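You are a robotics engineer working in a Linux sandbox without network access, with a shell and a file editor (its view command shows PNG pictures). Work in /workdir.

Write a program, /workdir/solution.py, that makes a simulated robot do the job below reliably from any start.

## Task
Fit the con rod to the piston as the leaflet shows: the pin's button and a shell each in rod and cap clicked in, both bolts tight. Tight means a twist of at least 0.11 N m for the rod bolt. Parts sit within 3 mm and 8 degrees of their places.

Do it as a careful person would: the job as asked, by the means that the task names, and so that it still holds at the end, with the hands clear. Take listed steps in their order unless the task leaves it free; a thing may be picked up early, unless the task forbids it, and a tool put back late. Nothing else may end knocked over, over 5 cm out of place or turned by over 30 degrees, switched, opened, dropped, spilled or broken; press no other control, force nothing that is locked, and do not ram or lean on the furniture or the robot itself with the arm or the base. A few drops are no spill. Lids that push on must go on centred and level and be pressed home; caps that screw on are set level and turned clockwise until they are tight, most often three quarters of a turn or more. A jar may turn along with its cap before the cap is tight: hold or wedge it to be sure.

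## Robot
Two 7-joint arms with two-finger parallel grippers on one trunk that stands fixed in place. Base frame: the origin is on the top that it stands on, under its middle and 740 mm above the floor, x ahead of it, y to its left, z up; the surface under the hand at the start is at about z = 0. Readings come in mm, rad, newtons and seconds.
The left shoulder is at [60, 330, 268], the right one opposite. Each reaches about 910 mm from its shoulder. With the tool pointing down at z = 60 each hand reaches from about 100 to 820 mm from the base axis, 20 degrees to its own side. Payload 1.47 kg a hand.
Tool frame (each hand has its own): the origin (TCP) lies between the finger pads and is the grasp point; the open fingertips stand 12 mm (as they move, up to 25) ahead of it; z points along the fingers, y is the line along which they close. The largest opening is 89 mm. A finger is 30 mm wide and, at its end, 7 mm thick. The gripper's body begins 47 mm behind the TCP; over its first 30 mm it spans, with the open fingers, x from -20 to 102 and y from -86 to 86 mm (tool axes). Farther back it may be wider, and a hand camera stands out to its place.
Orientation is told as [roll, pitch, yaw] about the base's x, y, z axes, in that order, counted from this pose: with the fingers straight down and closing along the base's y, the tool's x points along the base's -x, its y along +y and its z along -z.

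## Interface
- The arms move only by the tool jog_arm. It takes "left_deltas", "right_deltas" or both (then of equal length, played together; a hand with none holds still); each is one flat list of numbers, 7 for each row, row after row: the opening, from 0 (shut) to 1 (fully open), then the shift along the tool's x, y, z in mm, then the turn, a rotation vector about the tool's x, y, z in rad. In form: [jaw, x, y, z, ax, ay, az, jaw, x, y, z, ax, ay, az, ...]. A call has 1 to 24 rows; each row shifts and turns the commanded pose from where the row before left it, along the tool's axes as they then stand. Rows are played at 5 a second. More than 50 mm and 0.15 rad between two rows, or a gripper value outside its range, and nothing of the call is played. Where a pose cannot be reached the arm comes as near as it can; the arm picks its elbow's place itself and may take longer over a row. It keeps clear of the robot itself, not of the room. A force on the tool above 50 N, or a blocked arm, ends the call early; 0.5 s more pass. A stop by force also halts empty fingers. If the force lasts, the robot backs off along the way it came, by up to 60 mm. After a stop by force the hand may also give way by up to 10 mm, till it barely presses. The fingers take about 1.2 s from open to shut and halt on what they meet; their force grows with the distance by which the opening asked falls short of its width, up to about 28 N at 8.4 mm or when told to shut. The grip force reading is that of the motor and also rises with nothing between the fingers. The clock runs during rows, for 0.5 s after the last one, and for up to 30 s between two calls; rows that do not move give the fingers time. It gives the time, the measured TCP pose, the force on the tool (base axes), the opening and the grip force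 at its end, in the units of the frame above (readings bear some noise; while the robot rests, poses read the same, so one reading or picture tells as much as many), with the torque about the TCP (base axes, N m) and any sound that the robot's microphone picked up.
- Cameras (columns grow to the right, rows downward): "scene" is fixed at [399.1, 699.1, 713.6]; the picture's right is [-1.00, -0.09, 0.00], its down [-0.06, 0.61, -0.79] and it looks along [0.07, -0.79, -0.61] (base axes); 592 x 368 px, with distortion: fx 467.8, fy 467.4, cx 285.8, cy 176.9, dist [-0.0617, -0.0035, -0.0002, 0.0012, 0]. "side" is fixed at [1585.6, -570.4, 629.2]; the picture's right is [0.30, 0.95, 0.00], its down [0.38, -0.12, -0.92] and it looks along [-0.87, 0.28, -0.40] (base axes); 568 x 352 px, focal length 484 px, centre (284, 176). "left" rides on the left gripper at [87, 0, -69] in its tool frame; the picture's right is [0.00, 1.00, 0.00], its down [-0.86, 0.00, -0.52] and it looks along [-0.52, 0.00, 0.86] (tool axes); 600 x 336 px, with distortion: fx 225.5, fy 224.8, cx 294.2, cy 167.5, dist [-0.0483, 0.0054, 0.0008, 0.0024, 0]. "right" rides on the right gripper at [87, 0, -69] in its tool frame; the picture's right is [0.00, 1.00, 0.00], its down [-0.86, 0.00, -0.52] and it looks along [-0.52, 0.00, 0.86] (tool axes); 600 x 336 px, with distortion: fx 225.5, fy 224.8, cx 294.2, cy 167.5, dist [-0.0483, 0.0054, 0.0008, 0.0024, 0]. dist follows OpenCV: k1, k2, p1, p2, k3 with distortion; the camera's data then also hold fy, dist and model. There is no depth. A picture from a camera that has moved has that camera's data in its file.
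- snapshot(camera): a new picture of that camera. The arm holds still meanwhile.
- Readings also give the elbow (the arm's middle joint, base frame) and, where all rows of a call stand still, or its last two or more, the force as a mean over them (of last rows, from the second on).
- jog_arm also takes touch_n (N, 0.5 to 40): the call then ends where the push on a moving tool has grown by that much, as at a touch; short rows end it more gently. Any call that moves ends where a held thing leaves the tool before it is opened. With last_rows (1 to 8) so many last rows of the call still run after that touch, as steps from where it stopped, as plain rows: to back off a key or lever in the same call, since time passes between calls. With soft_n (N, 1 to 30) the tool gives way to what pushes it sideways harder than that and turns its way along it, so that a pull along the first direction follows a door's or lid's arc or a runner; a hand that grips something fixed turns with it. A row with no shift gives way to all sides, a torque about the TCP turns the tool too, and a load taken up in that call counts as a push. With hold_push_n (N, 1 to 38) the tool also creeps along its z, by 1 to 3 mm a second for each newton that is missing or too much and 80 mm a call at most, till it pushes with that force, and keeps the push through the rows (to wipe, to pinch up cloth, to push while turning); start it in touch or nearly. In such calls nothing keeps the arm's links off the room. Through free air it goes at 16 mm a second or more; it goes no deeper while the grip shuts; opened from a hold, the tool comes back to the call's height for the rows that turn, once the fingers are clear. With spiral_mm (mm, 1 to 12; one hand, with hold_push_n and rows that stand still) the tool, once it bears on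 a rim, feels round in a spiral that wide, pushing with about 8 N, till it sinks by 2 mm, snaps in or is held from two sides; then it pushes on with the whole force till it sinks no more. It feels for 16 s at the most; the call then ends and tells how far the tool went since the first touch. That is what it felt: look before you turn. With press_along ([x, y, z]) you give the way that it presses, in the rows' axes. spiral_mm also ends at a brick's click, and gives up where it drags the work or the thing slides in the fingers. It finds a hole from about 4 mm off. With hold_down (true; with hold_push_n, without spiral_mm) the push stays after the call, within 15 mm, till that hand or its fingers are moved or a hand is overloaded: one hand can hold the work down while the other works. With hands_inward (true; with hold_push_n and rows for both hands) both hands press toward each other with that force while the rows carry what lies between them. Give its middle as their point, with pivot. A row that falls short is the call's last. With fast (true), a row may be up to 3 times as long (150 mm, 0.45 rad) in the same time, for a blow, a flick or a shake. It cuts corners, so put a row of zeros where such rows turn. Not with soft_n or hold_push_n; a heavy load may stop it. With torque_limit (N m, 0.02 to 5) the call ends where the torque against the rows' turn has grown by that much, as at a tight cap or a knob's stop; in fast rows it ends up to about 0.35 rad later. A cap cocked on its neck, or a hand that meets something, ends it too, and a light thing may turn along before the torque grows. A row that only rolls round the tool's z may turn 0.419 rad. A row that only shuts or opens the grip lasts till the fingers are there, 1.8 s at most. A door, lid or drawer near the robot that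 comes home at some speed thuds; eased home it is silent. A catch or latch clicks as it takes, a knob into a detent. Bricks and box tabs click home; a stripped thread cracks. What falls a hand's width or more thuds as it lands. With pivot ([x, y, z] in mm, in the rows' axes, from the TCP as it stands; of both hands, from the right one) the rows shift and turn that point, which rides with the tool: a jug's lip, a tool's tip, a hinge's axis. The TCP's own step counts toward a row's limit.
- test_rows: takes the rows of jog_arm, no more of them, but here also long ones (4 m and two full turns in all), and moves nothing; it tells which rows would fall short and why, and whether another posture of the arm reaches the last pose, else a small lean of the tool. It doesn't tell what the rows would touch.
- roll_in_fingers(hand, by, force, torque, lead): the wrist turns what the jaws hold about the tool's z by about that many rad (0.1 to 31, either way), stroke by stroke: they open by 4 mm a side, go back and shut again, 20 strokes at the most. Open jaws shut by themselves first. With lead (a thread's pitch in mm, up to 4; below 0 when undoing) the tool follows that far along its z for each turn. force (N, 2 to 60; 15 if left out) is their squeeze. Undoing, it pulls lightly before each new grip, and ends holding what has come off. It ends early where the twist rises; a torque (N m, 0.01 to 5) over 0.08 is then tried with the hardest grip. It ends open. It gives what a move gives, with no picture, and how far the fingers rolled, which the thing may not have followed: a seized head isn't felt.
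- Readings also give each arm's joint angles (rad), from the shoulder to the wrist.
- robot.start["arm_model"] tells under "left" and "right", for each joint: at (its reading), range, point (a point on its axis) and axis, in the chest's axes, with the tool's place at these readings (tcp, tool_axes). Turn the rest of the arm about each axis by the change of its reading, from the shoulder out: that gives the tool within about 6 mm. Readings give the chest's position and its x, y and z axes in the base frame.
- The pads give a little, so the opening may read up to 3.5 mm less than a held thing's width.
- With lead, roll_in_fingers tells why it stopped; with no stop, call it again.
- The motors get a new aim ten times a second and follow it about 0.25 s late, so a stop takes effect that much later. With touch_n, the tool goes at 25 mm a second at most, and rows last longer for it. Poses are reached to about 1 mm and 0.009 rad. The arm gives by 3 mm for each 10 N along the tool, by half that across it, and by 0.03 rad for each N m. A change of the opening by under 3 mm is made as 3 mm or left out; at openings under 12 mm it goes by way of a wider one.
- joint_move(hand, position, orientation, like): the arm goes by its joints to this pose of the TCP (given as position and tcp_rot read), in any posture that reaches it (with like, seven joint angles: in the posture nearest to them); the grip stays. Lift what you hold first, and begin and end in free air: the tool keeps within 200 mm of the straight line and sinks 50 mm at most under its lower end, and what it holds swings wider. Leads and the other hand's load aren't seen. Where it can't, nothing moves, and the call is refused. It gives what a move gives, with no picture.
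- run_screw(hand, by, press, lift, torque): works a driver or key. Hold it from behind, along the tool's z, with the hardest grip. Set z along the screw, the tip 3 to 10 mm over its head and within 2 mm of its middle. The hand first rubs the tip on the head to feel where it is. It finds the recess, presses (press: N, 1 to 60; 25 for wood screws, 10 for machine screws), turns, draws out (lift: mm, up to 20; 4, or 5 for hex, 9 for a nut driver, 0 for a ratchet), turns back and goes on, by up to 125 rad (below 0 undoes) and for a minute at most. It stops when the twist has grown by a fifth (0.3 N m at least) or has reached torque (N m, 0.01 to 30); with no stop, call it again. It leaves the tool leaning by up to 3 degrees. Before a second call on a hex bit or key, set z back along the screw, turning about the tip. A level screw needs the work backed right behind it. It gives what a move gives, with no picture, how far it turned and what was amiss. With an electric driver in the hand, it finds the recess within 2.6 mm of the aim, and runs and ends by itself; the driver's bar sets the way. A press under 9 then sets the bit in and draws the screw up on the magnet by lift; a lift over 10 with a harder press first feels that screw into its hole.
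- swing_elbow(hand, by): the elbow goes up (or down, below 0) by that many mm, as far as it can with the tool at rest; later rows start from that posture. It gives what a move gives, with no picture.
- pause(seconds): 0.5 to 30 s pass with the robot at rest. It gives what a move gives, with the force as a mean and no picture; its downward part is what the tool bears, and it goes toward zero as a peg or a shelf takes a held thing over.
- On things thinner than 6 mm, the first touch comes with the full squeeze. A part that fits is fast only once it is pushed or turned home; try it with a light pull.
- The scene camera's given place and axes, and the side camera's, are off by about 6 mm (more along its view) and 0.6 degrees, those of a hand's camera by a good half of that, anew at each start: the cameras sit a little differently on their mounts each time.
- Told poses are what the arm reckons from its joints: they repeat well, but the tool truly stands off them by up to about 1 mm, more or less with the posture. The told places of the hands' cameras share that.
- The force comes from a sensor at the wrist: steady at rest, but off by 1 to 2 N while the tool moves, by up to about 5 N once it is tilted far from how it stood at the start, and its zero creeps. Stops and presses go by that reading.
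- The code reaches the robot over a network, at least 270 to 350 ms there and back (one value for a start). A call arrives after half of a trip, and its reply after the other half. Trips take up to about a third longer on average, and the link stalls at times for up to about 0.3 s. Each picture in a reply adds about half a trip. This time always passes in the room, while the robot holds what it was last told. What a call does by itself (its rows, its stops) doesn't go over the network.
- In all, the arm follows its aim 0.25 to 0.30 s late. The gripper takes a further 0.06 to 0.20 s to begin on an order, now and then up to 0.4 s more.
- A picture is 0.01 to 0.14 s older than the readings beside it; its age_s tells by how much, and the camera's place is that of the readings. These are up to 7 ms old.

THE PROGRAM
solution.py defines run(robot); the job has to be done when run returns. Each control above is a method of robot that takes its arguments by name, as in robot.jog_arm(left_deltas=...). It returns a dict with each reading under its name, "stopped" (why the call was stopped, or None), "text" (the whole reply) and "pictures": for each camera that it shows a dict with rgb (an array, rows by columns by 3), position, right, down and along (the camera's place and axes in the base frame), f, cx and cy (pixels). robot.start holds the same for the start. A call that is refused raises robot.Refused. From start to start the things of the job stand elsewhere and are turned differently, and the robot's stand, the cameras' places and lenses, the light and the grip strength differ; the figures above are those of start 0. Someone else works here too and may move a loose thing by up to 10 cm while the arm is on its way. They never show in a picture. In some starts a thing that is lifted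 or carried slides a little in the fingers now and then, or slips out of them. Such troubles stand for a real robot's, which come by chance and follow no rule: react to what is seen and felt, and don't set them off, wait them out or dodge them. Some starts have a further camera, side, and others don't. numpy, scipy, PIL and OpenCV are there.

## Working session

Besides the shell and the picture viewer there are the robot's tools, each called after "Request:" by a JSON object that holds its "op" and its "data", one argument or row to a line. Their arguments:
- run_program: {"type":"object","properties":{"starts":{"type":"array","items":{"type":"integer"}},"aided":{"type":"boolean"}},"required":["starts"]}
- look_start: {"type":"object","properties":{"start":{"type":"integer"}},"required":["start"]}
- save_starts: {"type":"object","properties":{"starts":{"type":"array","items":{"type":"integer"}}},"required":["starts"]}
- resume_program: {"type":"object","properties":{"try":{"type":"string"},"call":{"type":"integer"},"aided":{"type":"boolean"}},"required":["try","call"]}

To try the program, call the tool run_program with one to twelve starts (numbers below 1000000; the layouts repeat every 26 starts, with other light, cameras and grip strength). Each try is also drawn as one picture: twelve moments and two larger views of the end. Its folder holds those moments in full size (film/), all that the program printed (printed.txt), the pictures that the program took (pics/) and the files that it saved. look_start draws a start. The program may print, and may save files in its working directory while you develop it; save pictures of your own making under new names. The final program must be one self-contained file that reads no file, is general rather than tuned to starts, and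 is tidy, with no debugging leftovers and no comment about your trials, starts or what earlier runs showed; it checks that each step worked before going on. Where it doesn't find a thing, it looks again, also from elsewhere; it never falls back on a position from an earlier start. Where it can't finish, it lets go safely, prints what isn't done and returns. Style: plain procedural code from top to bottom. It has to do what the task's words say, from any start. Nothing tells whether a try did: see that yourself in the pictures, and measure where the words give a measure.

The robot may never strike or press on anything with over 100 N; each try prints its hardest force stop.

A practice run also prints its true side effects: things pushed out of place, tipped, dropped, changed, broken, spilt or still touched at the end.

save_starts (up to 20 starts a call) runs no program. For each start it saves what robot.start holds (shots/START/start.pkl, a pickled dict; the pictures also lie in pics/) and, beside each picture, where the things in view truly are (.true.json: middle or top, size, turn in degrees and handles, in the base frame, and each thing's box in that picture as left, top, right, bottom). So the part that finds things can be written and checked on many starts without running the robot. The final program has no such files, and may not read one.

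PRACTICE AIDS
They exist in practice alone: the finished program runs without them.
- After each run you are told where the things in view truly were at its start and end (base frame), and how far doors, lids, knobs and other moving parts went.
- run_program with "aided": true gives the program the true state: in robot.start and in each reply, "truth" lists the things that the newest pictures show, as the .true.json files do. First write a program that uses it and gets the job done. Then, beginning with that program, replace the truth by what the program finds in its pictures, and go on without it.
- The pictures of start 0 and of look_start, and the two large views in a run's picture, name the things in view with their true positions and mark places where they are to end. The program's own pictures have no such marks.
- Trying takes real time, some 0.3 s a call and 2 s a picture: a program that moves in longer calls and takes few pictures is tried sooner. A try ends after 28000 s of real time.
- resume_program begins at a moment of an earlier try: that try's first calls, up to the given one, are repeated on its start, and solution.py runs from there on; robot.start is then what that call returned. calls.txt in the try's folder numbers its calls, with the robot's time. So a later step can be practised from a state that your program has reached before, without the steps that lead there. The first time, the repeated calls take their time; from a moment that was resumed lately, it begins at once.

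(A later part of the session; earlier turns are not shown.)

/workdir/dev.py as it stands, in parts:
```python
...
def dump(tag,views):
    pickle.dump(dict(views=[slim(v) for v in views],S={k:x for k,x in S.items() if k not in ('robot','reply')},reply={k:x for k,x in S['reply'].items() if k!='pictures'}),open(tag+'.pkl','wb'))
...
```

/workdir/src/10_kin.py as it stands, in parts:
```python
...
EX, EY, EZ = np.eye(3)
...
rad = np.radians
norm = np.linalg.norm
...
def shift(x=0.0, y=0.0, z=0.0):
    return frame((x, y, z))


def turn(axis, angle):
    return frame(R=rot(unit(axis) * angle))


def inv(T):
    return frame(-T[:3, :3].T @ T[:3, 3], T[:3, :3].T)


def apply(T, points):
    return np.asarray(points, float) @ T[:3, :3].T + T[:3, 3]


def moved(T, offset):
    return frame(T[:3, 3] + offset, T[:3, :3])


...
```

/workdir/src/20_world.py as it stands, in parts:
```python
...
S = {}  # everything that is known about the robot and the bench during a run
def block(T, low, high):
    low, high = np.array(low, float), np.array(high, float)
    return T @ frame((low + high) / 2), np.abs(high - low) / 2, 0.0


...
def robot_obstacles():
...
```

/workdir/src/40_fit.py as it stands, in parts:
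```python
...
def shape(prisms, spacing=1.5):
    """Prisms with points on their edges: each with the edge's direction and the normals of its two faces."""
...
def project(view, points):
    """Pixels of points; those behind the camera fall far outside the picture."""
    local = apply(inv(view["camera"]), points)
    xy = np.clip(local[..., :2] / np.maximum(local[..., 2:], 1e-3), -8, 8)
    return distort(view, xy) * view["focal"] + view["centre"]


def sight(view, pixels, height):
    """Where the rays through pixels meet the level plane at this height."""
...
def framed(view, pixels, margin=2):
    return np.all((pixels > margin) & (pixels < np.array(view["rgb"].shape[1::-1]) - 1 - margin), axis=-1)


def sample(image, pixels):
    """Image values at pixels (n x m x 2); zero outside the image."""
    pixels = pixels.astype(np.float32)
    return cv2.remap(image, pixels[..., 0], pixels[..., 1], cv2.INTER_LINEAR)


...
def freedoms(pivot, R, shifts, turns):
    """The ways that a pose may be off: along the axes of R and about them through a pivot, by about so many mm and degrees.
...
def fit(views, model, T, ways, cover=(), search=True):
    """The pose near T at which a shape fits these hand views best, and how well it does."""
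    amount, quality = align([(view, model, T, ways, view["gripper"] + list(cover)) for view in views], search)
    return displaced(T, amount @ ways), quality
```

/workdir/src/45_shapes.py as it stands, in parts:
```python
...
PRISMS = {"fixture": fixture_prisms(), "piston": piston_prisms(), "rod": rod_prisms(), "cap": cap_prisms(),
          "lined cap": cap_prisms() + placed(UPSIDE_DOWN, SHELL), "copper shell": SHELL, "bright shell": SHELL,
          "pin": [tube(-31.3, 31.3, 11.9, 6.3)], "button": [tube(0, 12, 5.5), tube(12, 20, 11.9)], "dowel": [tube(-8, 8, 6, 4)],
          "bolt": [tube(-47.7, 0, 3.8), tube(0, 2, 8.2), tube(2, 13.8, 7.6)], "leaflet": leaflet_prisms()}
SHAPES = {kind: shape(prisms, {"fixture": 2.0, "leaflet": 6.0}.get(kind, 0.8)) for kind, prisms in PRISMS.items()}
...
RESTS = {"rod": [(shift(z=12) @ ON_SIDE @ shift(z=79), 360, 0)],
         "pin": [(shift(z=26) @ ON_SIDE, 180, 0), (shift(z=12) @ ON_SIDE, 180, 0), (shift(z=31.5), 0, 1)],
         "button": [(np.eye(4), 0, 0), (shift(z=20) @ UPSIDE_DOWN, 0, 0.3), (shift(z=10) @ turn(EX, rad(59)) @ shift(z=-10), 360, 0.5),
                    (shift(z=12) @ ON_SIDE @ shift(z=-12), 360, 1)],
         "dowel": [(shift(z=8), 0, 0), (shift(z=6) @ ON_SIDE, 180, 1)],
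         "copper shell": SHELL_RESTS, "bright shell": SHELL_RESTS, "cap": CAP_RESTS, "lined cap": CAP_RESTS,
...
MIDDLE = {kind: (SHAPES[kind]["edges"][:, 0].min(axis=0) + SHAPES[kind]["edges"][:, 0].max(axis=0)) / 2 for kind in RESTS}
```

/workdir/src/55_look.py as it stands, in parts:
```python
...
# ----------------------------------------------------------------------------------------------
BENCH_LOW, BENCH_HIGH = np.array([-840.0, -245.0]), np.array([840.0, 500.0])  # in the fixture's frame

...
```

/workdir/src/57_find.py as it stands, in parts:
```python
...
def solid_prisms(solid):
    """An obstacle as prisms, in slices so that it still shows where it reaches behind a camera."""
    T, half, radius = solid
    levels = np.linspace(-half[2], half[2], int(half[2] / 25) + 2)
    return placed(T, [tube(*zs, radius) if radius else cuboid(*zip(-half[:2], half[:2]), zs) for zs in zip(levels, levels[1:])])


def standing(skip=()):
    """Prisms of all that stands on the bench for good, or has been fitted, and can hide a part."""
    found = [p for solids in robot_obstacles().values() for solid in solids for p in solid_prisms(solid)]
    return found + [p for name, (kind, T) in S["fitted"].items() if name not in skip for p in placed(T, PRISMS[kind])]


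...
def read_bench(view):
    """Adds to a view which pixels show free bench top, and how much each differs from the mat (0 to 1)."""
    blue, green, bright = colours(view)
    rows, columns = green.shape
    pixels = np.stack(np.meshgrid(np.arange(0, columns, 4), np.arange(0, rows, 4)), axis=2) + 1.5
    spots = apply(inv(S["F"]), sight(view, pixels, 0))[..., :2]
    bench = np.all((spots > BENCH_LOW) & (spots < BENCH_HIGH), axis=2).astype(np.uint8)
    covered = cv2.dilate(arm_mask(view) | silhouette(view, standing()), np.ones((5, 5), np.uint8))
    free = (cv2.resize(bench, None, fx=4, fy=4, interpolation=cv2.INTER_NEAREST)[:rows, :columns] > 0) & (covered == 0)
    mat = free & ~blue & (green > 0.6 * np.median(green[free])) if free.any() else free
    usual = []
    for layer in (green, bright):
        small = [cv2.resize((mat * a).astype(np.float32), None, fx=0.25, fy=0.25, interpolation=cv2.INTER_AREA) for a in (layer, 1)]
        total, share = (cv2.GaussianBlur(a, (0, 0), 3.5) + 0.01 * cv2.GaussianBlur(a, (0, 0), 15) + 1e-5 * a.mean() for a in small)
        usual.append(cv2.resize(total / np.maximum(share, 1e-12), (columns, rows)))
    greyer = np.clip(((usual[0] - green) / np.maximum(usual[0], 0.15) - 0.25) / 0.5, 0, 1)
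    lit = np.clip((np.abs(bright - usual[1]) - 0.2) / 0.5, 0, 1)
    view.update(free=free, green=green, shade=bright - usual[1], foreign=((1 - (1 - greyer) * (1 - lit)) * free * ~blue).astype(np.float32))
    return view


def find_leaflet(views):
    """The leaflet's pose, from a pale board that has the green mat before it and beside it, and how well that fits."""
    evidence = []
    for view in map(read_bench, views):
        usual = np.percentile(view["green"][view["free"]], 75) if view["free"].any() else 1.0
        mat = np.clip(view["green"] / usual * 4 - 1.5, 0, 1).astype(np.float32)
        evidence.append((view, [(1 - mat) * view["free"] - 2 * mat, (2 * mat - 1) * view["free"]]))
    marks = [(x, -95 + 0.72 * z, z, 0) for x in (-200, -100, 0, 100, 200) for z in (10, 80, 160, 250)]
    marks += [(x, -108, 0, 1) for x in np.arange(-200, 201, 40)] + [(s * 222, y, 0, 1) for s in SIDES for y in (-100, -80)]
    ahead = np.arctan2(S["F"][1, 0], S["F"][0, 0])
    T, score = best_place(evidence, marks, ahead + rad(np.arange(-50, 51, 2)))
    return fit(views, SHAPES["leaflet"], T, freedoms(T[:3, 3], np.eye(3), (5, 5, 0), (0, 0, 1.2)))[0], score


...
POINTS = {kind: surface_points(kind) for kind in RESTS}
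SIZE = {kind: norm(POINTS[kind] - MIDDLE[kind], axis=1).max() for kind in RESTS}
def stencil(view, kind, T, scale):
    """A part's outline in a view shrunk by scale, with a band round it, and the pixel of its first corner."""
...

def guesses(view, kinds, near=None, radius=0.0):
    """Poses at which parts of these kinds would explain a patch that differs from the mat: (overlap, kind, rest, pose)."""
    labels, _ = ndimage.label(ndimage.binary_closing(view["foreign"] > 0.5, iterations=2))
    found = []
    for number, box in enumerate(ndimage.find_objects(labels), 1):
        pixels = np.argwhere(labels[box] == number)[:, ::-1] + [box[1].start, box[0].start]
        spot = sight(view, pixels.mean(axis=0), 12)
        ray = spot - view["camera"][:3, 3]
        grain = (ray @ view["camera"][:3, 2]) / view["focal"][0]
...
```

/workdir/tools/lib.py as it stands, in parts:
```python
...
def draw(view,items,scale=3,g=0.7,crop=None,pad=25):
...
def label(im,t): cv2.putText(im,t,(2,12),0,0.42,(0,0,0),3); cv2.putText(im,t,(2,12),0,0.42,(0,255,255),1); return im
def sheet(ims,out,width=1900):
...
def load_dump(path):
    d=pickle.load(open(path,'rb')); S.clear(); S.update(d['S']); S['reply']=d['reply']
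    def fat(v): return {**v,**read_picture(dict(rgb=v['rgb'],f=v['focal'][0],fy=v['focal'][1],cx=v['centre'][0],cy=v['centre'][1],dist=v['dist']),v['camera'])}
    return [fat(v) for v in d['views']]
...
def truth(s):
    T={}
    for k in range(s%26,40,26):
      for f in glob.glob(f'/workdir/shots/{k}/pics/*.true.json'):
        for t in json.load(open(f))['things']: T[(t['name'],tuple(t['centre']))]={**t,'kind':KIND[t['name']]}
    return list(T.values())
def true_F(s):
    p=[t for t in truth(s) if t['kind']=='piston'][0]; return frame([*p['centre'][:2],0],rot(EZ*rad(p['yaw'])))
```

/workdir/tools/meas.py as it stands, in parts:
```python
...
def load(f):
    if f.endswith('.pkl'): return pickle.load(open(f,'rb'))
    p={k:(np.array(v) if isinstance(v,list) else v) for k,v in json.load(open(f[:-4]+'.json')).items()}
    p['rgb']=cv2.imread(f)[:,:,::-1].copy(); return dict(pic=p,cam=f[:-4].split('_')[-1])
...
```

```bash
cd /workdir; python3 - <<'E'
p='src/57_find.py'; s=open(p).read()
a=s.index('def guesses('); 
s=s[:a]+'''def cut(image, first, size):
    return sample(image, np.stack(np.meshgrid(np.arange(size[0]), np.arange(size[1])), axis=2) + first)


def guesses(view, wanted, near=None, radius=0.0):
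    """Poses at which parts of the wanted kinds and rests would explain a patch that differs from the mat."""
    labels, _ = ndimage.label(ndimage.binary_closing(view["foreign"] > 0.5, iterations=2))
    found = []
    for number, box in enumerate(ndimage.find_objects(labels), 1):
        pixels = np.argwhere(labels[box] == number)[:, ::-1] + [box[1].start, box[0].start]
        spot = sight(view, pixels.mean(axis=0), 12)
        ray = spot - view["camera"][:3, 3]
        grain = (ray @ view["camera"][:3, 2]) / view["focal"][0]
        if grain > 2.6 or -ray[2] < 0.45 * norm(ray) or (near is not None and norm((spot - near)[:2]) > radius + 40):
            continue
        scale = max(1.0, 1.5 / grain)
        shrunk = [cv2.resize(view[name], None, fx=1 / scale, fy=1 / scale, interpolation=cv2.INTER_AREA) for name in ("foreign", "free")]
        low, high = pixels.min(axis=0) / scale, pixels.max(axis=0) / scale
        for kind, rest in wanted:
            lying, period, rarity = RESTS[kind][rest]
            span = 1.3 * SIZE[kind] / grain / scale + 8
            first = np.minimum(low - span, high - 1.7 * span).astype(int)
            seen, known = (cut(image, first, np.maximum(high + span, low + 1.7 * span) - first) for image in shrunk)
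            tries = []
            for angle in rad(np.arange(0, period or 1, 10 if SIZE[kind] > 28 else 15)):
                T = turn(EZ, angle) @ lying
                T = moved(T, (spot - apply(T, MIDDLE[kind])) * [1, 1, 0])
                inside, band, corner = stencil(view, kind, T, scale)
                if not 0.2 < len(pixels) / scale ** 2 / inside.sum() < (60 if rarity < 1 else 3) or np.any(np.greater(inside.shape, seen.shape)):
                    break
                hit, spill, shown = (cv2.matchTemplate(a, b, cv2.TM_CCORR) for a, b in ((seen, inside), (seen, band), (known, inside)))
                overlap = hit / (0.7 * shown + 0.3 * inside.sum() + spill)
                row, column = np.unravel_index(overlap.argmax(), overlap.shape)
                middle = apply(T, MIDDLE[kind])
                there = sight(view, project(view, middle) + (first + [column, row] - corner) * scale, middle[2])
                tries.append({"overlap": overlap[row, column], "kind": kind, "rest": rest, "T": moved(T, there - middle)})
            found += sorted(tries, key=lambda guess: -guess["overlap"])[:1]
    return [guess for guess in found if guess["overlap"] > 0.3]


def centre(part):
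    return apply(part["T"], MIDDLE[part["kind"]])


def looks(views, part):
    """How well a part covers what differs from the mat, how much of it is seen, and how red and how bright it is."""
    sums = np.zeros(5)
    for view in views:
        if framed(view, project(view, centre(part)), 0):
            scale = max(1.0, 250 / norm(centre(part) - view["camera"][:3, 3]))
            inside, band, corner = stencil(view, part["kind"], part["T"], scale)
            area = (np.stack(np.meshgrid(*[np.arange(n) for n in inside.shape[::-1]]), axis=2) + corner + 0.5) * scale - 0.5
            foreign, free, green, shade = (sample(view[name], area) for name in ("foreign", "free", "green", "shade"))
            hit = foreign * inside
            sums += np.array([hit.sum(), (free * inside).sum(), (foreign * band).sum(), (hit * green).sum(), (hit * shade).sum()]) * scale ** 2
    hit, shown, spill, green, shade = sums
    return hit / (shown + spill + 5), shown, -green / (hit + 1), shade / (hit + 1)
'''
s=s.replace('''    view.update(free=free, green=green,''','''    view.update(free=free.astype(np.float32), green=green,''')
s=s.replace('''usual = np.percentile(view["green"][view["free"]], 75) if view["free"].any() else 1.0''','''usual = np.percentile(view["green"][view["free"] > 0], 75) if view["free"].any() else 1.0''')
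s=s.replace("for solids in robot_obstacles().values() for solid in solids for p in solid_prisms(solid)]","for name in (*robot_obstacles(), \"cartons\") for solid in S[\"obstacles\"][name] for p in solid_prisms(solid)]")
open(p,'w').write(s)
E
cat > tools/t13.py <<'E'
exec(open('/workdir/tools/lib.py').read())
KINDS=['rod','pin','button','dowel','copper shell','cap','bolt']
out=[]
for s in map(int,sys.argv[1:]):
    views=[v for v in load_dump(f'cal/{s}.pkl') if 'hand' in v]; t0=time.time()
    views=[v for v in views if not 30<v['gap']<60]
    L,sc=find_leaflet(views); S['fitted']['leaflet']=('leaflet',L)
    G=[]
    for v in map(read_bench,views): G+=guesses(v,[(k,i) for k in KINDS for i,r in enumerate(RESTS[k]) if r[2]<1])
    tr=[t for t in truth(s) if t['kind'] in KINDS+['bright shell']]
    cl=[]
    for g in sorted(G,key=lambda e:-e['overlap']):
        if not any(c['kind']==g['kind'] and c['rest']==g['rest'] and norm(centre(c)-centre(g))<8 for c in cl): cl.append(g)
    t1=time.time()
    cl=[c for c in cl if looks(views,c)[0]>0.25]
    for c in cl:
        c['T'],c['q']=fit(views,SHAPES[c['kind']],c['T'],freedoms(centre(c),np.eye(3),(2,2,0),(0,0,5)))
        c['looks']=looks(views,c); near=min(tr,key=lambda t:norm(np.array(t['centre'])[:2]-centre(c)[:2])); c['near']=near['kind']; c['d']=norm(near['centre'][:2]-centre(c)[:2]); c['s']=s; c['uv']=apply(inv(S['F']),centre(c))
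    print(s,len(G),len(cl),round(t1-t0),round(time.time()-t1)); pickle.dump(cl,open(f'cal/c{s}.pkl','wb'))
E
export OMP_NUM_THREADS=1; python3 tools/t13.py 1 11 13 15 18 & python3 tools/t13.py 19 21 22 23 25; wait
cat > tools/t14.py <<'E'
exec(open('/workdir/tools/lib.py').read())
C=[c for s in (1,11,13,15,18,19,21,22,23,25) for c in pickle.load(open(f'cal/c{s}.pkl','rb'))]
for k in ['rod','pin','button','dowel','copper shell','cap','bolt']:
    cs=[c for c in C if c['kind']==k]; ok=lambda c:c['d']<7 and c['near'][-5:]==k[-5:]
    print('==',k); seen=set()
    for c in sorted(cs,key=lambda c:-c['q']*c['looks'][0]):
        key=(c['s'],c['near'],tuple((c['uv'][:2]/25).round()))
        if ok(c) and key not in seen: seen.add(key); print(' %d r%d %s o%.2f q%.2f r%.2f s%.2f d%.1f;'%(c['s'],c['rest'],c['near'][:2],c['looks'][0],c['q'],*c['looks'][2:],c['d']),end='')
    print('\n  FALSE',end='')
    for c in [c for c in sorted(cs,key=lambda c:-c['q']*c['looks'][0]) if c['d']>(90 if c['near']=='rod' else 40)][:5]: print(' %d r%d o%.2f n%d q%.2f r%.2f s%.2f %s;'%(c['s'],c['rest'],*c['looks'][:2],c['q'],*c['looks'][2:],c['uv'][:2].round()),end='')
    print()
E
python3 tools/t14.py
```

```text
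1 735 317 11 38
11 659 285 9 31
13 583 260 8 34
15 590 275 9 25
18 633 285 9 34
19 881 351 13 45
21 556 263 8 27
22 507 243 7 29
23 619 322 9 33
25 627 273 9 33
== rod
 1 r0 ro o0.83 q0.56 r-0.00 s-0.33 d0.7; 18 r0 ro o0.82 q0.56 r-0.03 s-0.40 d1.2; 22 r0 ro o0.80 q0.57 r-0.02 s-0.35 d0.5; 19 r0 ro o0.76 q0.58 r0.04 s-0.32 d0.6; 13 r0 ro o0.82 q0.52 r-0.02 s-0.36 d0.8; 15 r0 ro o0.84 q0.49 r-0.01 s-0.25 d0.5; 11 r0 ro o0.83 q0.49 r-0.02 s-0.28 d0.3; 21 r0 ro o0.80 q0.51 r-0.06 s-0.09 d0.4; 23 r0 ro o0.81 q0.44 r0.00 s-0.30 d0.5; 25 r0 ro o0.80 q0.41 r-0.02 s-0.35 d0.9; 13 r0 ro o0.59 q0.27 r-0.02 s-0.36 d6.1;
  FALSE 18 r0 o0.70 n626 q0.31 r0.01 s0.33 [-751.  312.]; 15 r0 o0.75 n1093 q0.22 r0.04 s0.38 [-770.  437.]; 18 r0 o0.57 n881 q0.26 r0.00 s0.35 [-756.  293.]; 25 r0 o0.60 n424 q0.19 r-0.05 s-0.28 [695. 165.]; 19 r0 o0.67 n535 q0.16 r0.09 s0.45 [-661.  463.];
== pin
 18 r0 pi o0.71 q0.61 r-0.04 s0.14 d1.3; 1 r0 pi o0.70 q0.62 r-0.02 s0.11 d0.9; 25 r0 pi o0.70 q0.56 r-0.04 s0.14 d0.5; 22 r0 pi o0.67 q0.57 r-0.04 s0.28 d0.6; 13 r0 pi o0.70 q0.52 r-0.03 s0.13 d1.7; 19 r0 pi o0.73 q0.48 r0.00 s0.20 d0.7; 11 r0 pi o0.73 q0.42 r-0.04 s0.24 d0.9; 21 r0 pi o0.69 q0.39 r-0.04 s0.10 d1.1; 23 r0 pi o0.73 q0.33 r-0.02 s0.11 d0.4; 15 r0 pi o0.61 q0.29 r-0.04 s0.20 d3.0;
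  FALSE 18 r1 o0.65 n297 q0.39 r0.01 s0.32 [-766.  315.]; 13 r1 o0.52 n101 q0.46 r0.15 s0.09 [619. 345.]; 18 r0 o0.68 n322 q0.35 r0.01 s0.32 [-742.  313.]; 22 r0 o0.47 n89 q0.49 r0.13 s0.04 [618. 351.]; 13 r0 o0.50 n98 q0.45 r0.15 s0.09 [619. 349.];
== button
 19 r0 bu o0.79 q0.68 r0.05 s0.49 d1.1; 15 r0 bu o0.79 q0.67 r0.02 s0.49 d0.4; 11 r0 bu o0.80 q0.64 r-0.00 s0.41 d1.0; 21 r0 bu o0.73 q0.60 r-0.00 s0.42 d1.2; 18 r0 bu o0.78 q0.56 r-0.00 s0.43 d1.2; 25 r1 bu o0.67 q0.59 r0.02 s0.41 d1.2; 1 r0 bu o0.79 q0.48 r0.03 s0.47 d0.7; 23 r0 bu o0.77 q0.43 r0.02 s0.42 d0.8; 22 r0 bu o0.78 q0.40 r-0.01 s0.52 d1.4; 25 r2 bu o0.62 q0.39 r0.02 s0.44 d5.4; 13 r1 bu o0.71 q0.30 r0.00 s0.09 d3.9; 13 r2 bu o0.70 q0.30 r0.01 s0.12 d4.9; 21 r1 bu o0.56 q0.35 r-0.01 s0.34 d4.6; 15 r1 bu o0.55 q0.29 r0.01 s0.44 d6.0; 22 r2 bu o0.59 q0.26 r-0.02 s0.46 d6.2; 1 r1 bu o0.55 q0.22 r0.02 s0.38 d5.5;
  FALSE 18 r2 o0.65 n120 q0.43 r-0.02 s-0.46 [639. 226.]; 25 r1 o0.64 n143 q0.39 r-0.03 s-0.39 [648. 221.]; 18 r2 o0.51 n128 q0.46 r0.01 s0.28 [-792.  323.]; 18 r1 o0.64 n124 q0.36 r-0.02 s-0.48 [643. 223.]; 25 r2 o0.63 n147 q0.36 r-0.03 s-0.46 [649. 220.];
== dowel
 19 r0 do o0.67 q0.76 r-0.11 s-0.46 d0.6; 19 r0 do o0.67 q0.72 r-0.07 s-0.31 d0.6; 18 r0 do o0.66 q0.73 r-0.16 s-0.52 d0.9; 11 r0 do o0.67 q0.63 r-0.14 s-0.56 d0.9; 18 r0 do o0.57 q0.68 r-0.18 s-0.54 d1.1; 11 r0 do o0.58 q0.65 r-0.15 s-0.46 d0.4; 1 r0 do o0.57 q0.65 r-0.11 s-0.45 d1.2; 21 r0 do o0.53 q0.63 r-0.14 s-0.42 d0.8; 1 r0 do o0.52 q0.63 r-0.16 s-0.53 d0.3; 22 r0 do o0.55 q0.61 r-0.18 s-0.56 d0.5; 13 r0 do o0.52 q0.64 r-0.16 s-0.43 d1.1; 13 r0 do o0.49 q0.65 r-0.15 s-0.42 d0.8; 15 r0 do o0.48 q0.66 r-0.16 s-0.42 d0.5; 25 r0 do o0.51 q0.51 r-0.14 s-0.34 d0.5; 25 r0 do o0.48 q0.48 r-0.16 s-0.46 d0.2; 15 r0 do o0.40 q0.58 r-0.09 s-0.21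 d0.6; 23 r0 do o0.40 q0.51 r-0.13 s-0.37 d0.8; 22 r0 do o0.46 q0.36 r-0.10 s-0.19 d1.3; 23 r0 do o0.48 q0.32 r-0.10 s-0.29 d0.2;
  FALSE 11 r0 o0.65 n55 q0.45 r0.00 s0.19 [137. 466.]; 21 r0 o0.64 n43 q0.39 r-0.04 s-0.13 [ 297. -136.]; 11 r0 o0.67 n33 q0.30 r0.06 s-0.53 [590. 352.]; 18 r0 o0.49 n36 q0.38 r0.02 s0.12 [-809.  345.]; 18 r0 o0.50 n66 q0.36 r-0.02 s-0.41 [637. 227.];
== copper shell
 19 r0 br o0.80 q0.68 r0.02 s0.15 d0.6; 22 r0 br o0.79 q0.66 r-0.02 s0.04 d1.1; 15 r0 co o0.73 q0.71 r0.46 s-0.32 d0.6; 15 r0 br o0.79 q0.64 r-0.02 s0.03 d0.3; 11 r0 co o0.74 q0.66 r0.43 s-0.30 d0.4; 1 r0 br o0.81 q0.60 r-0.02 s0.02 d1.4; 11 r0 br o0.73 q0.67 r-0.01 s0.23 d0.4; 1 r0 co o0.74 q0.64 r0.33 s-0.46 d0.4; 13 r0 co o0.70 q0.65 r0.37 s-0.29 d1.1; 23 r0 co o0.70 q0.64 r0.38 s-0.21 d0.0; 22 r0 co o0.71 q0.62 r0.36 s-0.39 d0.8; 13 r0 br o0.78 q0.56 r-0.03 s-0.03 d1.5; 25 r0 co o0.70 q0.60 r0.35 s-0.29 d0.8; 19 r0 co o0.70 q0.58 r0.45 s-0.34 d1.1; 21 r0 br o0.68 q0.58 r-0.08 s0.06 d0.5; 18 r0 br o0.68 q0.58 r-0.04 s-0.04 d1.4; 21 r0 co o0.71 q0.55 r0.34 s-0.34 d0.9; 18 r0 co o0.66 q0.56 r0.36 s-0.35 d2.1; 25 r0 br o0.72 q0.48 r-0.02 s0.01 d1.1; 23 r0 br o0.70 q0.42 r-0.03 s-0.05 d0.4;
  FALSE 15 r0 o0.72 n346 q0.31 r0.05 s0.41 [-798.  465.]; 18 r0 o0.56 n256 q0.39 r0.01 s0.32 [-764.  314.]; 22 r0 o0.62 n125 q0.27 r0.09 s0.02 [610. 342.]; 11 r0 o0.58 n205 q0.27 r-0.00 s0.15 [122. 444.]; 13 r0 o0.60 n130 q0.24 r0.12 s0.07 [611. 340.];
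== cap
 19 r0 ca o0.88 q0.68 r0.02 s-0.44 d0.4; 18 r0 ca o0.83 q0.64 r-0.05 s-0.41 d1.0; 11 r0 ca o0.87 q0.60 r-0.04 s-0.38 d1.0; 15 r0 ca o0.89 q0.57 r-0.01 s-0.38 d0.4; 21 r0 ca o0.84 q0.58 r-0.05 s-0.43 d1.2; 13 r0 ca o0.87 q0.57 r-0.03 s-0.38 d0.8; 22 r0 ca o0.84 q0.57 r-0.02 s-0.42 d0.7; 23 r0 ca o0.87 q0.54 r-0.01 s-0.36 d0.4; 1 r0 ca o0.84 q0.54 r-0.03 s-0.43 d0.4; 25 r0 ca o0.85 q0.51 r-0.03 s-0.42 d0.4;
  FALSE 18 r0 o0.63 n422 q0.35 r0.01 s0.33 [-739.  307.]; 15 r0 o0.73 n654 q0.23 r0.05 s0.36 [-777.  449.]; 25 r0 o0.62 n504 q0.22 r-0.05 s-0.26 [656. 199.]; 19 r0 o0.70 n542 q0.19 r0.09 s0.44 [-638.  430.]; 1 r0 o0.63 n619 q0.20 r-0.03 s-0.23 [658. 203.];
== bolt
 18 r0 bo o0.79 q0.81 r-0.17 s-0.89 d1.6; 1 r0 bo o0.78 q0.76 r-0.13 s-0.93 d1.1; 19 r0 bo o0.78 q0.74 r-0.06 s-0.83 d0.0; 19 r0 bo o0.78 q0.74 r-0.04 s-0.83 d0.4; 22 r0 bo o0.73 q0.78 r-0.15 s-0.81 d1.0; 1 r0 bo o0.78 q0.71 r-0.10 s-0.78 d0.5; 18 r0 bo o0.83 q0.65 r-0.11 s-0.88 d1.0; 15 r0 bo o0.74 q0.71 r-0.10 s-0.75 d0.3; 13 r0 bo o0.73 q0.70 r-0.14 s-0.84 d1.4; 11 r0 bo o0.72 q0.70 r-0.13 s-0.79 d0.3; 11 r0 bo o0.72 q0.71 r-0.13 s-0.78 d1.0; 22 r0 bo o0.74 q0.68 r-0.14 s-0.71 d0.7; 25 r0 bo o0.78 q0.62 r-0.12 s-0.76 d0.3; 13 r0 bo o0.75 q0.56 r-0.11 s-0.70 d1.8; 21 r0 bo o0.79 q0.53 r-0.09 s-0.76 d1.1; 19 r0 bo o0.69 q0.56 r-0.04 s-0.83 d4.5; 25 r0 bo o0.65 q0.57 r-0.13 s-0.76 d0.6; 15 r0 bo o0.68 q0.46 r-0.13 s-0.84 d0.6; 23 r0 bo o0.56 q0.51 r-0.10 s-0.72 d0.3; 21 r0 bo o0.71 q0.34 r-0.15 s-0.88 d0.9; 23 r0 bo o0.58 q0.39 r-0.06 s-0.60 d0.7;
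  FALSE 1 r0 o0.61 n218 q0.39 r-0.01 s-0.50 [647. 215.]; 18 r0 o0.60 n188 q0.37 r-0.02 s-0.50 [651. 213.]; 13 r0 o0.64 n143 q0.35 r0.12 s0.08 [618. 335.]; 18 r0 o0.63 n204 q0.35 r-0.02 s-0.59 [646. 217.]; 25 r0 o0.59 n207 q0.37 r-0.03 s-0.39 [657. 211.];
```

```bash
cd /workdir; cat > tools/t15.py <<'E'
exec(open('/workdir/tools/lib.py').read())
from collections import Counter
print([t for t in truth(13) if t['kind']=='button'][0])
usual={'rod':12,'cap':17,'dowel':8,'button':10,'copper shell':13,'bright shell':13,'bolt':6,'pin':26}
for s in range(26):
    for t in truth(s):
        if t['kind'] in usual and (abs(t['centre'][2]-usual[t['kind']])>0.9 or abs(t.get('tilt',0))>8 and t['kind'] not in('bolt','pin','rod','cap','copper shell','bright shell')): print(s,{k:v for k,v in t.items() if k not in('name','box')},apply(inv(true_F(s)),t['centre']))
ims=[]
for s,k in ((13,'button'),(18,'copper shell'),(18,'bright shell'),(23,'bolt'),(25,'button')):
    views=[v for v in load_dump(f'cal/{s}.pkl') if 'hand' in v]
    for t in truth(s):
      if t['kind']==k:
        n=0
        for v in sorted(views[4:],key=lambda v:norm(v['camera'][:3,3]-t['centre'])):
            p=project(v,np.array(t['centre'],float))
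            if framed(v,p,30) and n<3: n+=1; x,y=p.astype(int); ims.append(label(draw(v,[],scale=5,crop=[x-30,y-30,x+30,y+30]),f'{s} {k}'))
sheet(ims,'v/a.png',width=1850)
E
python3 tools/t15.py
```

```text
{'name': 'pin button', 'centre': [312.0, -99.0, 9.0], 'size': [24.0, 24.0, 20.0], 'yaw': -96.0, 'tilt': 57, 'foot_top_z': [-10.0, 29.0], 'box': [228, -14, 242, -10], 'kind': 'button'}
3 {'centre': [344.0, -297.0, 7.0], 'size': [16.0, 16.0, 62.0], 'yaw': 59.0, 'tilt': 85, 'foot_top_z': [-5.0, 18.0], 'kind': 'bolt'} [ 47.38 106.77   7.  ]
8 {'centre': [28.0, -102.0, 7.0], 'size': [16.0, 16.0, 62.0], 'yaw': -4.0, 'tilt': 85, 'foot_top_z': [-7.0, 20.0], 'kind': 'bolt'} [308.3  192.33   7.  ]
13 {'centre': [312.0, -99.0, 9.0], 'size': [24.0, 24.0, 20.0], 'yaw': -96.0, 'tilt': 57, 'foot_top_z': [-10.0, 29.0], 'kind': 'button'} [109.6  -10.61   9.  ]
16 {'centre': [124.0, -233.0, 7.0], 'size': [16.0, 16.0, 62.0], 'yaw': 18.0, 'tilt': 85, 'foot_top_z': [-4.0, 18.0], 'kind': 'bolt'} [147.79 217.08   7.  ]
18 {'centre': [674.0, -540.0, 17.0], 'size': [50.0, 22.0, 25.0], 'yaw': 55.0, 'tilt': 0, 'foot_top_z': [4.0, 29.0], 'kind': 'copper shell'} [-357.8    45.25   17.  ]
18 {'centre': [706.0, -599.0, 12.0], 'size': [50.0, 22.0, 25.0], 'yaw': -174.0, 'tilt': 11, 'foot_top_z': [-5.0, 30.0], 'kind': 'bright shell'} [-422.14   64.35   12.  ]
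23 {'centre': [235.0, 49.0, 8.0], 'size': [16.0, 16.0, 62.0], 'yaw': 130.0, 'tilt': 90, 'foot_top_z': [-4.0, 20.0], 'kind': 'bolt'} [301.  25.   8.]
25 {'centre': [370.0, -137.0, 10.0], 'size': [24.0, 24.0, 20.0], 'yaw': -148.0, 'tilt': 180, 'foot_top_z': [0.0, 20.0], 'kind': 'button'} [142.13 -24.75  10.  ]
```

View /workdir/v/a.png

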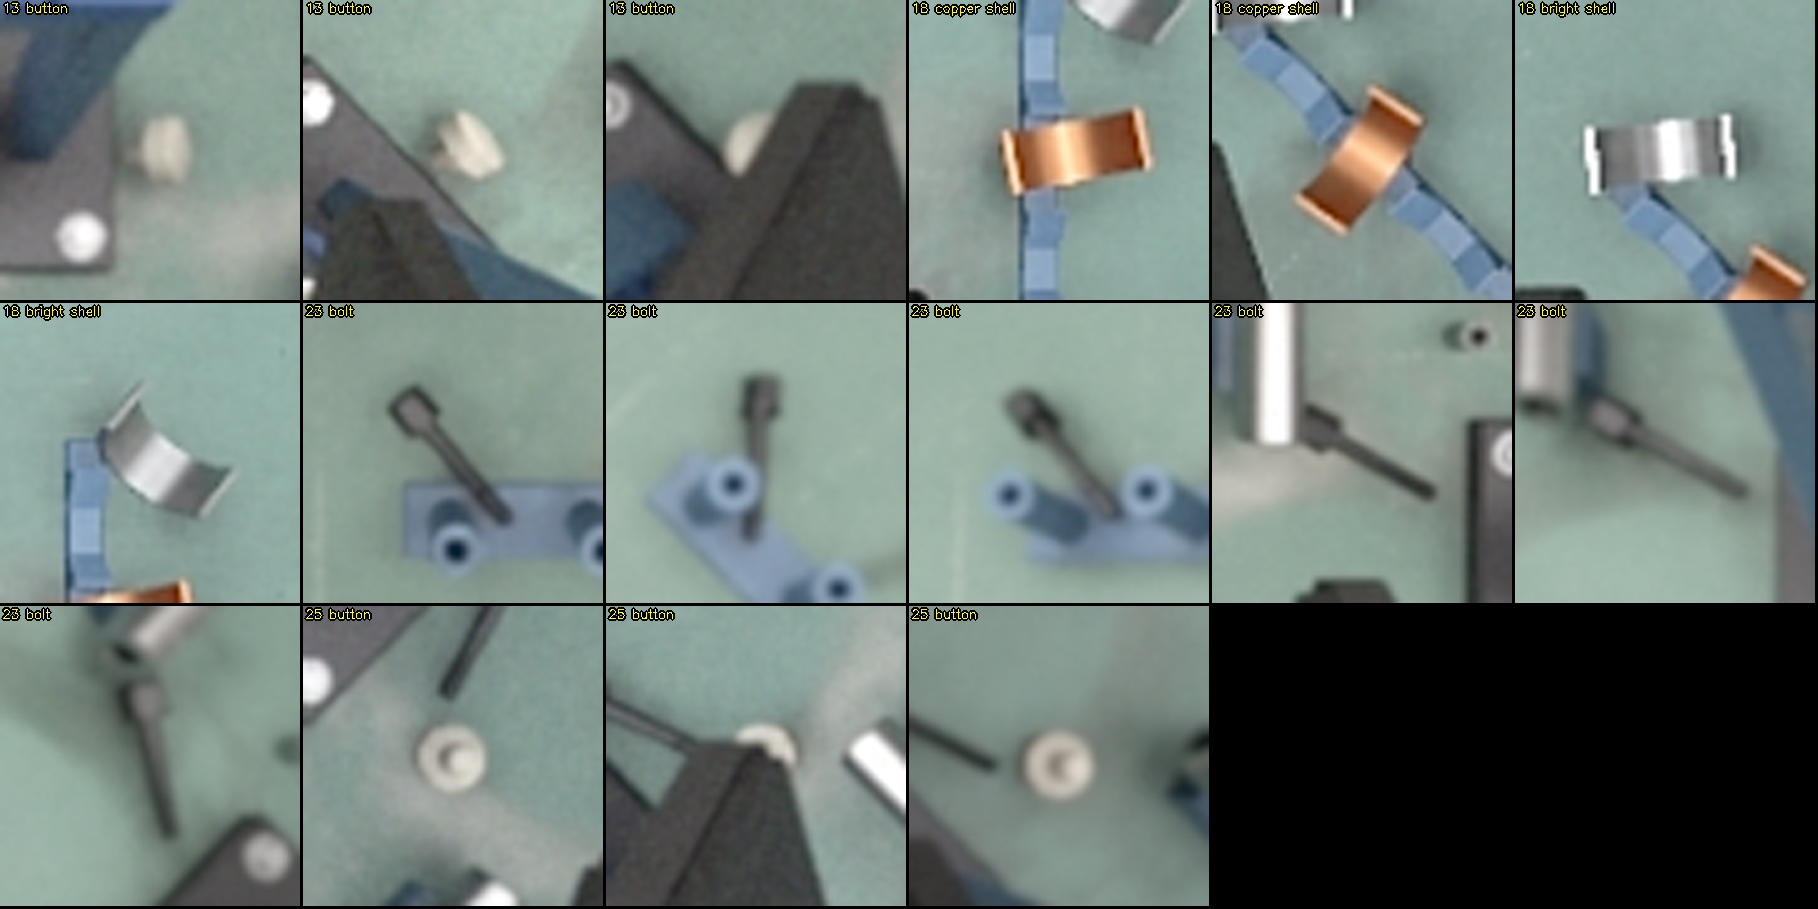

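```bash
cd /workdir; cat >> src/57_find.py <<'E'


def judge(views, part, search=True):
    """The part fitted to the views that show it, with a score from 0 to 1; None if they show too little of it."""
    views = [view for view in views if framed(view, project(view, centre(part)), -10)]
    if looks(views, part)[1] < 25:
        return None
    T = part["T"]
    for ways in (freedoms(centre(part), np.eye(3), (2, 2, 0), (0, 0, 5)), freedoms(centre(part), np.eye(3), (1, 1, 1), (2.5, 2.5, 2))):
        T, quality = fit(views, SHAPES[part["kind"]], T, ways, search=search)
    part = {**part, "T": T}
    return {**part, "score": quality * likeness(views, part)}


def likeness(views, part):
    overlap, shown, red, shade = looks(views, part)
    usual_red, usual_shade = TINTS[part["kind"]]
    tint = np.exp(-((red - usual_red) / 0.25) ** 2 - ((shade - usual_shade) / 0.7) ** 2)
    return overlap * tint * shown / (shown + 25) * (1 - 0.15 * RESTS[part["kind"]][part["rest"]][2])


def touching(a, b):
    if norm(centre(a) - centre(b)) > SIZE[a["kind"]] + SIZE[b["kind"]]:
        return False
    gaps = cdist(*[apply(part["T"], POINTS[part["kind"]][:400])[:, :2] for part in (a, b)])
    return max(np.mean(gaps.min(axis=0) < 3), np.mean(gaps.min(axis=1) < 3)) > 0.25


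def boxes(kind, T):
    return [block(T @ p["T"], (*p["a"].min(axis=0), p["low"]), (*p["a"].max(axis=0), p["high"])) for p in PRISMS[kind]]


def set_loose(parts):
    S["loose"] = parts
    S["obstacles"]["loose"] = [box for part in parts for box in boxes(part["kind"], part["T"])]


def review(views, near=None, radius=0.0):
    """Brings the list of loose parts up to date with these views, near a point or all over the bench."""
    views = [read_bench(view) for view in views]
    wanted = [(kind, rest) for kind in set(S["to fit"]) for rest, (_, _, rarity) in enumerate(RESTS[kind]) if rarity < 1 or kind in S["dropped"]]
    fresh = []
    for guess in sorted((g for view in views for g in guesses(view, wanted, near, radius)), key=lambda g: -g["overlap"]):
        if not any((g["kind"], g["rest"]) == (guess["kind"], guess["rest"]) and norm(centre(g) - centre(guess)) < 6 for g in fresh):
            fresh.append(guess)
    found = [judge(views, guess) for guess in fresh if likeness(views, guess) > 0.22]
    for part in S["loose"]:
        close = near is not None and norm((centre(part) - near)[:2]) < radius
        found.append(close and judge(views, part) or {**part, "score": min(part["score"], 0.25)})
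    kept = []
    for part in sorted(filter(None, found), key=lambda p: -p["score"] * SIZE[p["kind"]] ** 0.25):
        same = sum(other["kind"] == part["kind"] for other in kept)
        if part["score"] > 0.1 and same < S["to fit"].count(part["kind"]) and not any(touching(part, other) for other in kept):
            kept.append(part)
    set_loose(kept)
E
python3 - <<'E'
p='src/45_shapes.py'; s=open(p).read()
s=s.replace("(shift(z=10) @ turn(EX, rad(59)) @ shift(z=-10), 360, 0.5)","(shift(z=9.5) @ turn(EX, rad(57)) @ shift(z=-10), 360, 0.3)")
s+='''# How red each part looks and how bright beside the mat, as logarithms.
TINTS = {"rod": (0, -0.3), "cap": (0, -0.4), "lined cap": (0, -0.25), "pin": (0, 0.15), "button": (0, 0.4), "dowel": (-0.12, -0.45),
         "copper shell": (0.38, -0.3), "bright shell": (0, 0.05), "bolt": (-0.1, -0.8)}
'''
open(p,'w').write(s)
p='src/55_look.py'; s=open(p).read()
s=s.replace("np.array([-840.0, -245.0]), np.array([840.0, 500.0])","np.array([-660.0, -248.0]), np.array([600.0, 500.0])"); open(p,'w').write(s)
E
cat > tools/t13.py <<'E'
exec(open('/workdir/tools/lib.py').read())
for s in map(int,sys.argv[1:]):
    views=[v for v in load_dump(f'cal/{s}.pkl') if 'hand' in v]; t0=time.time()
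    views=[v for v in views if not 30<v['gap']<60]
    L,sc=find_leaflet(views); S['fitted']['leaflet']=('leaflet',L)
    S.update({'to fit':['rod','pin','button','dowel','dowel','copper shell','bright shell','cap','bolt','bolt'],'dropped':set(),'loose':[]})
    review(views); o=''
    for c in S['loose']:
        tr=[t for t in truth(s) if t['kind']==c['kind']]; near=min(tr,key=lambda t:norm(np.array(t['centre'])-centre(c)))
        tilt=np.degrees(np.arccos(c['T'][2,2]))
        o+=' %s%d %.2f d%.1f t%+.0f;'%(c['kind'][:3],c['rest'],c['score'],norm(near['centre']-centre(c)),min(tilt-near.get('tilt',0),180-tilt-near.get('tilt',0),key=abs))
    print(s,len(S['loose']),round(time.time()-t0),o)
E
export OMP_NUM_THREADS=1; python3 tools/t13.py 1 11 13 15 18 & python3 tools/t13.py 19 21 22 23 25; wait
```

```text
1 10 62  rod0 0.46 d1.4 t-0; bol0 0.58 d1.1 t-0; bol0 0.58 d0.9 t+0; cap0 0.47 d1.0 t+0; bri0 0.49 d1.4 t+1; pin0 0.43 d0.9 t+0; cop0 0.44 d1.3 t+1; but0 0.40 d1.6 t+2; dow0 0.36 d1.1 t+1; dow0 0.31 d0.4 t+0;
11 10 43  cap0 0.51 d1.0 t+0; rod0 0.41 d0.4 t+0; bol0 0.52 d0.2 t-1; bol0 0.50 d1.0 t+0; cop0 0.46 d0.7 t+1; bri0 0.45 d0.6 t+1; but0 0.50 d1.4 t+1; dow0 0.38 d0.9 t+1; pin0 0.26 d1.3 t-1; dow0 0.34 d0.4 t+0;
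13 10 43  rod0 0.45 d1.7 t+0; cap0 0.50 d1.2 t+0; bol0 0.50 d1.4 t-0; cop0 0.45 d2.0 t+0; bri0 0.43 d2.1 t+0; bol0 0.42 d2.2 t+0; pin0 0.36 d1.7 t+0; dow0 0.30 d1.2 t+0; dow0 0.30 d0.9 t+1; but2 0.18 d2.5 t-1;
15 10 26  cap0 0.52 d1.0 t+0; bol0 0.56 d0.5 t-1; rod0 0.41 d0.7 t-0; bri0 0.50 d0.1 t+0; cop0 0.47 d1.2 t+1; but0 0.49 d0.7 t+1; bol0 0.27 d0.8 t-0; dow0 0.28 d0.6 t+1; pin0 0.18 d3.5 t+0; dow0 0.18 d0.6 t+0;
18 10 38  rod0 0.46 d1.3 t-0; cap0 0.52 d1.3 t+0; bol0 0.56 d1.5 t+0; bol0 0.54 d1.1 t-0; cop0 0.45 d2.1 t+2; pin0 0.43 d1.2 t+1; but0 0.51 d1.7 t+0; bri0 0.39 d1.2 t-7; dow0 0.45 d1.1 t+1; dow0 0.34 d1.2 t+1;
19 10 71  cap0 0.61 d0.5 t+0; bol0 0.58 d0.4 t-1; bol0 0.57 d0.4 t-0; rod0 0.43 d0.6 t-0; bri0 0.53 d1.0 t+1; but0 0.54 d1.4 t+1; cop0 0.37 d1.5 t+0; dow0 0.48 d0.7 t+1; pin0 0.35 d1.2 t+1; dow0 0.43 d0.7 t+1;
21 10 36  cap0 0.49 d1.2 t+0; rod0 0.35 d0.3 t+0; bol0 0.41 d1.1 t-0; but0 0.48 d1.7 t+1; cop0 0.38 d1.3 t+1; bri0 0.35 d0.9 t+0; pin0 0.26 d1.2 t-1; bol0 0.24 d1.1 t-2; dow0 0.31 d0.9 t+1; dow0 0.10 d375.4 t+0;
22 10 33  rod0 0.45 d1.0 t-0; bol0 0.53 d0.9 t-0; cap0 0.48 d0.7 t+0; bri0 0.51 d1.1 t+0; bol0 0.48 d1.3 t-0; cop0 0.43 d1.5 t+2; pin0 0.36 d0.5 t-0; but0 0.29 d1.5 t+0; dow0 0.29 d0.5 t+1; dow0 0.13 d1.2 t+0;
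23 10 40  cap0 0.46 d0.5 t+0; rod0 0.36 d0.7 t-0; cop0 0.43 d0.6 t+0; bol0 0.30 d2.2 t-3; bri0 0.27 d1.3 t+1; but0 0.31 d1.0 t+1; pin0 0.23 d0.9 t+0; bol0 0.22 d0.6 t-1; dow0 0.17 d0.9 t+0; dow0 0.13 d0.5 t+1;
25 10 40  cap0 0.48 d1.3 t+0; bol0 0.49 d0.4 t-1; rod0 0.34 d1.6 t+0; cop0 0.42 d1.2 t+1; pin0 0.38 d0.7 t+0; bol0 0.38 d0.9 t-0; bri0 0.33 d1.6 t+0; but1 0.37 d0.9 t-1; dow0 0.22 d0.7 t+1; dow0 0.20 d0.3 t+0;
```

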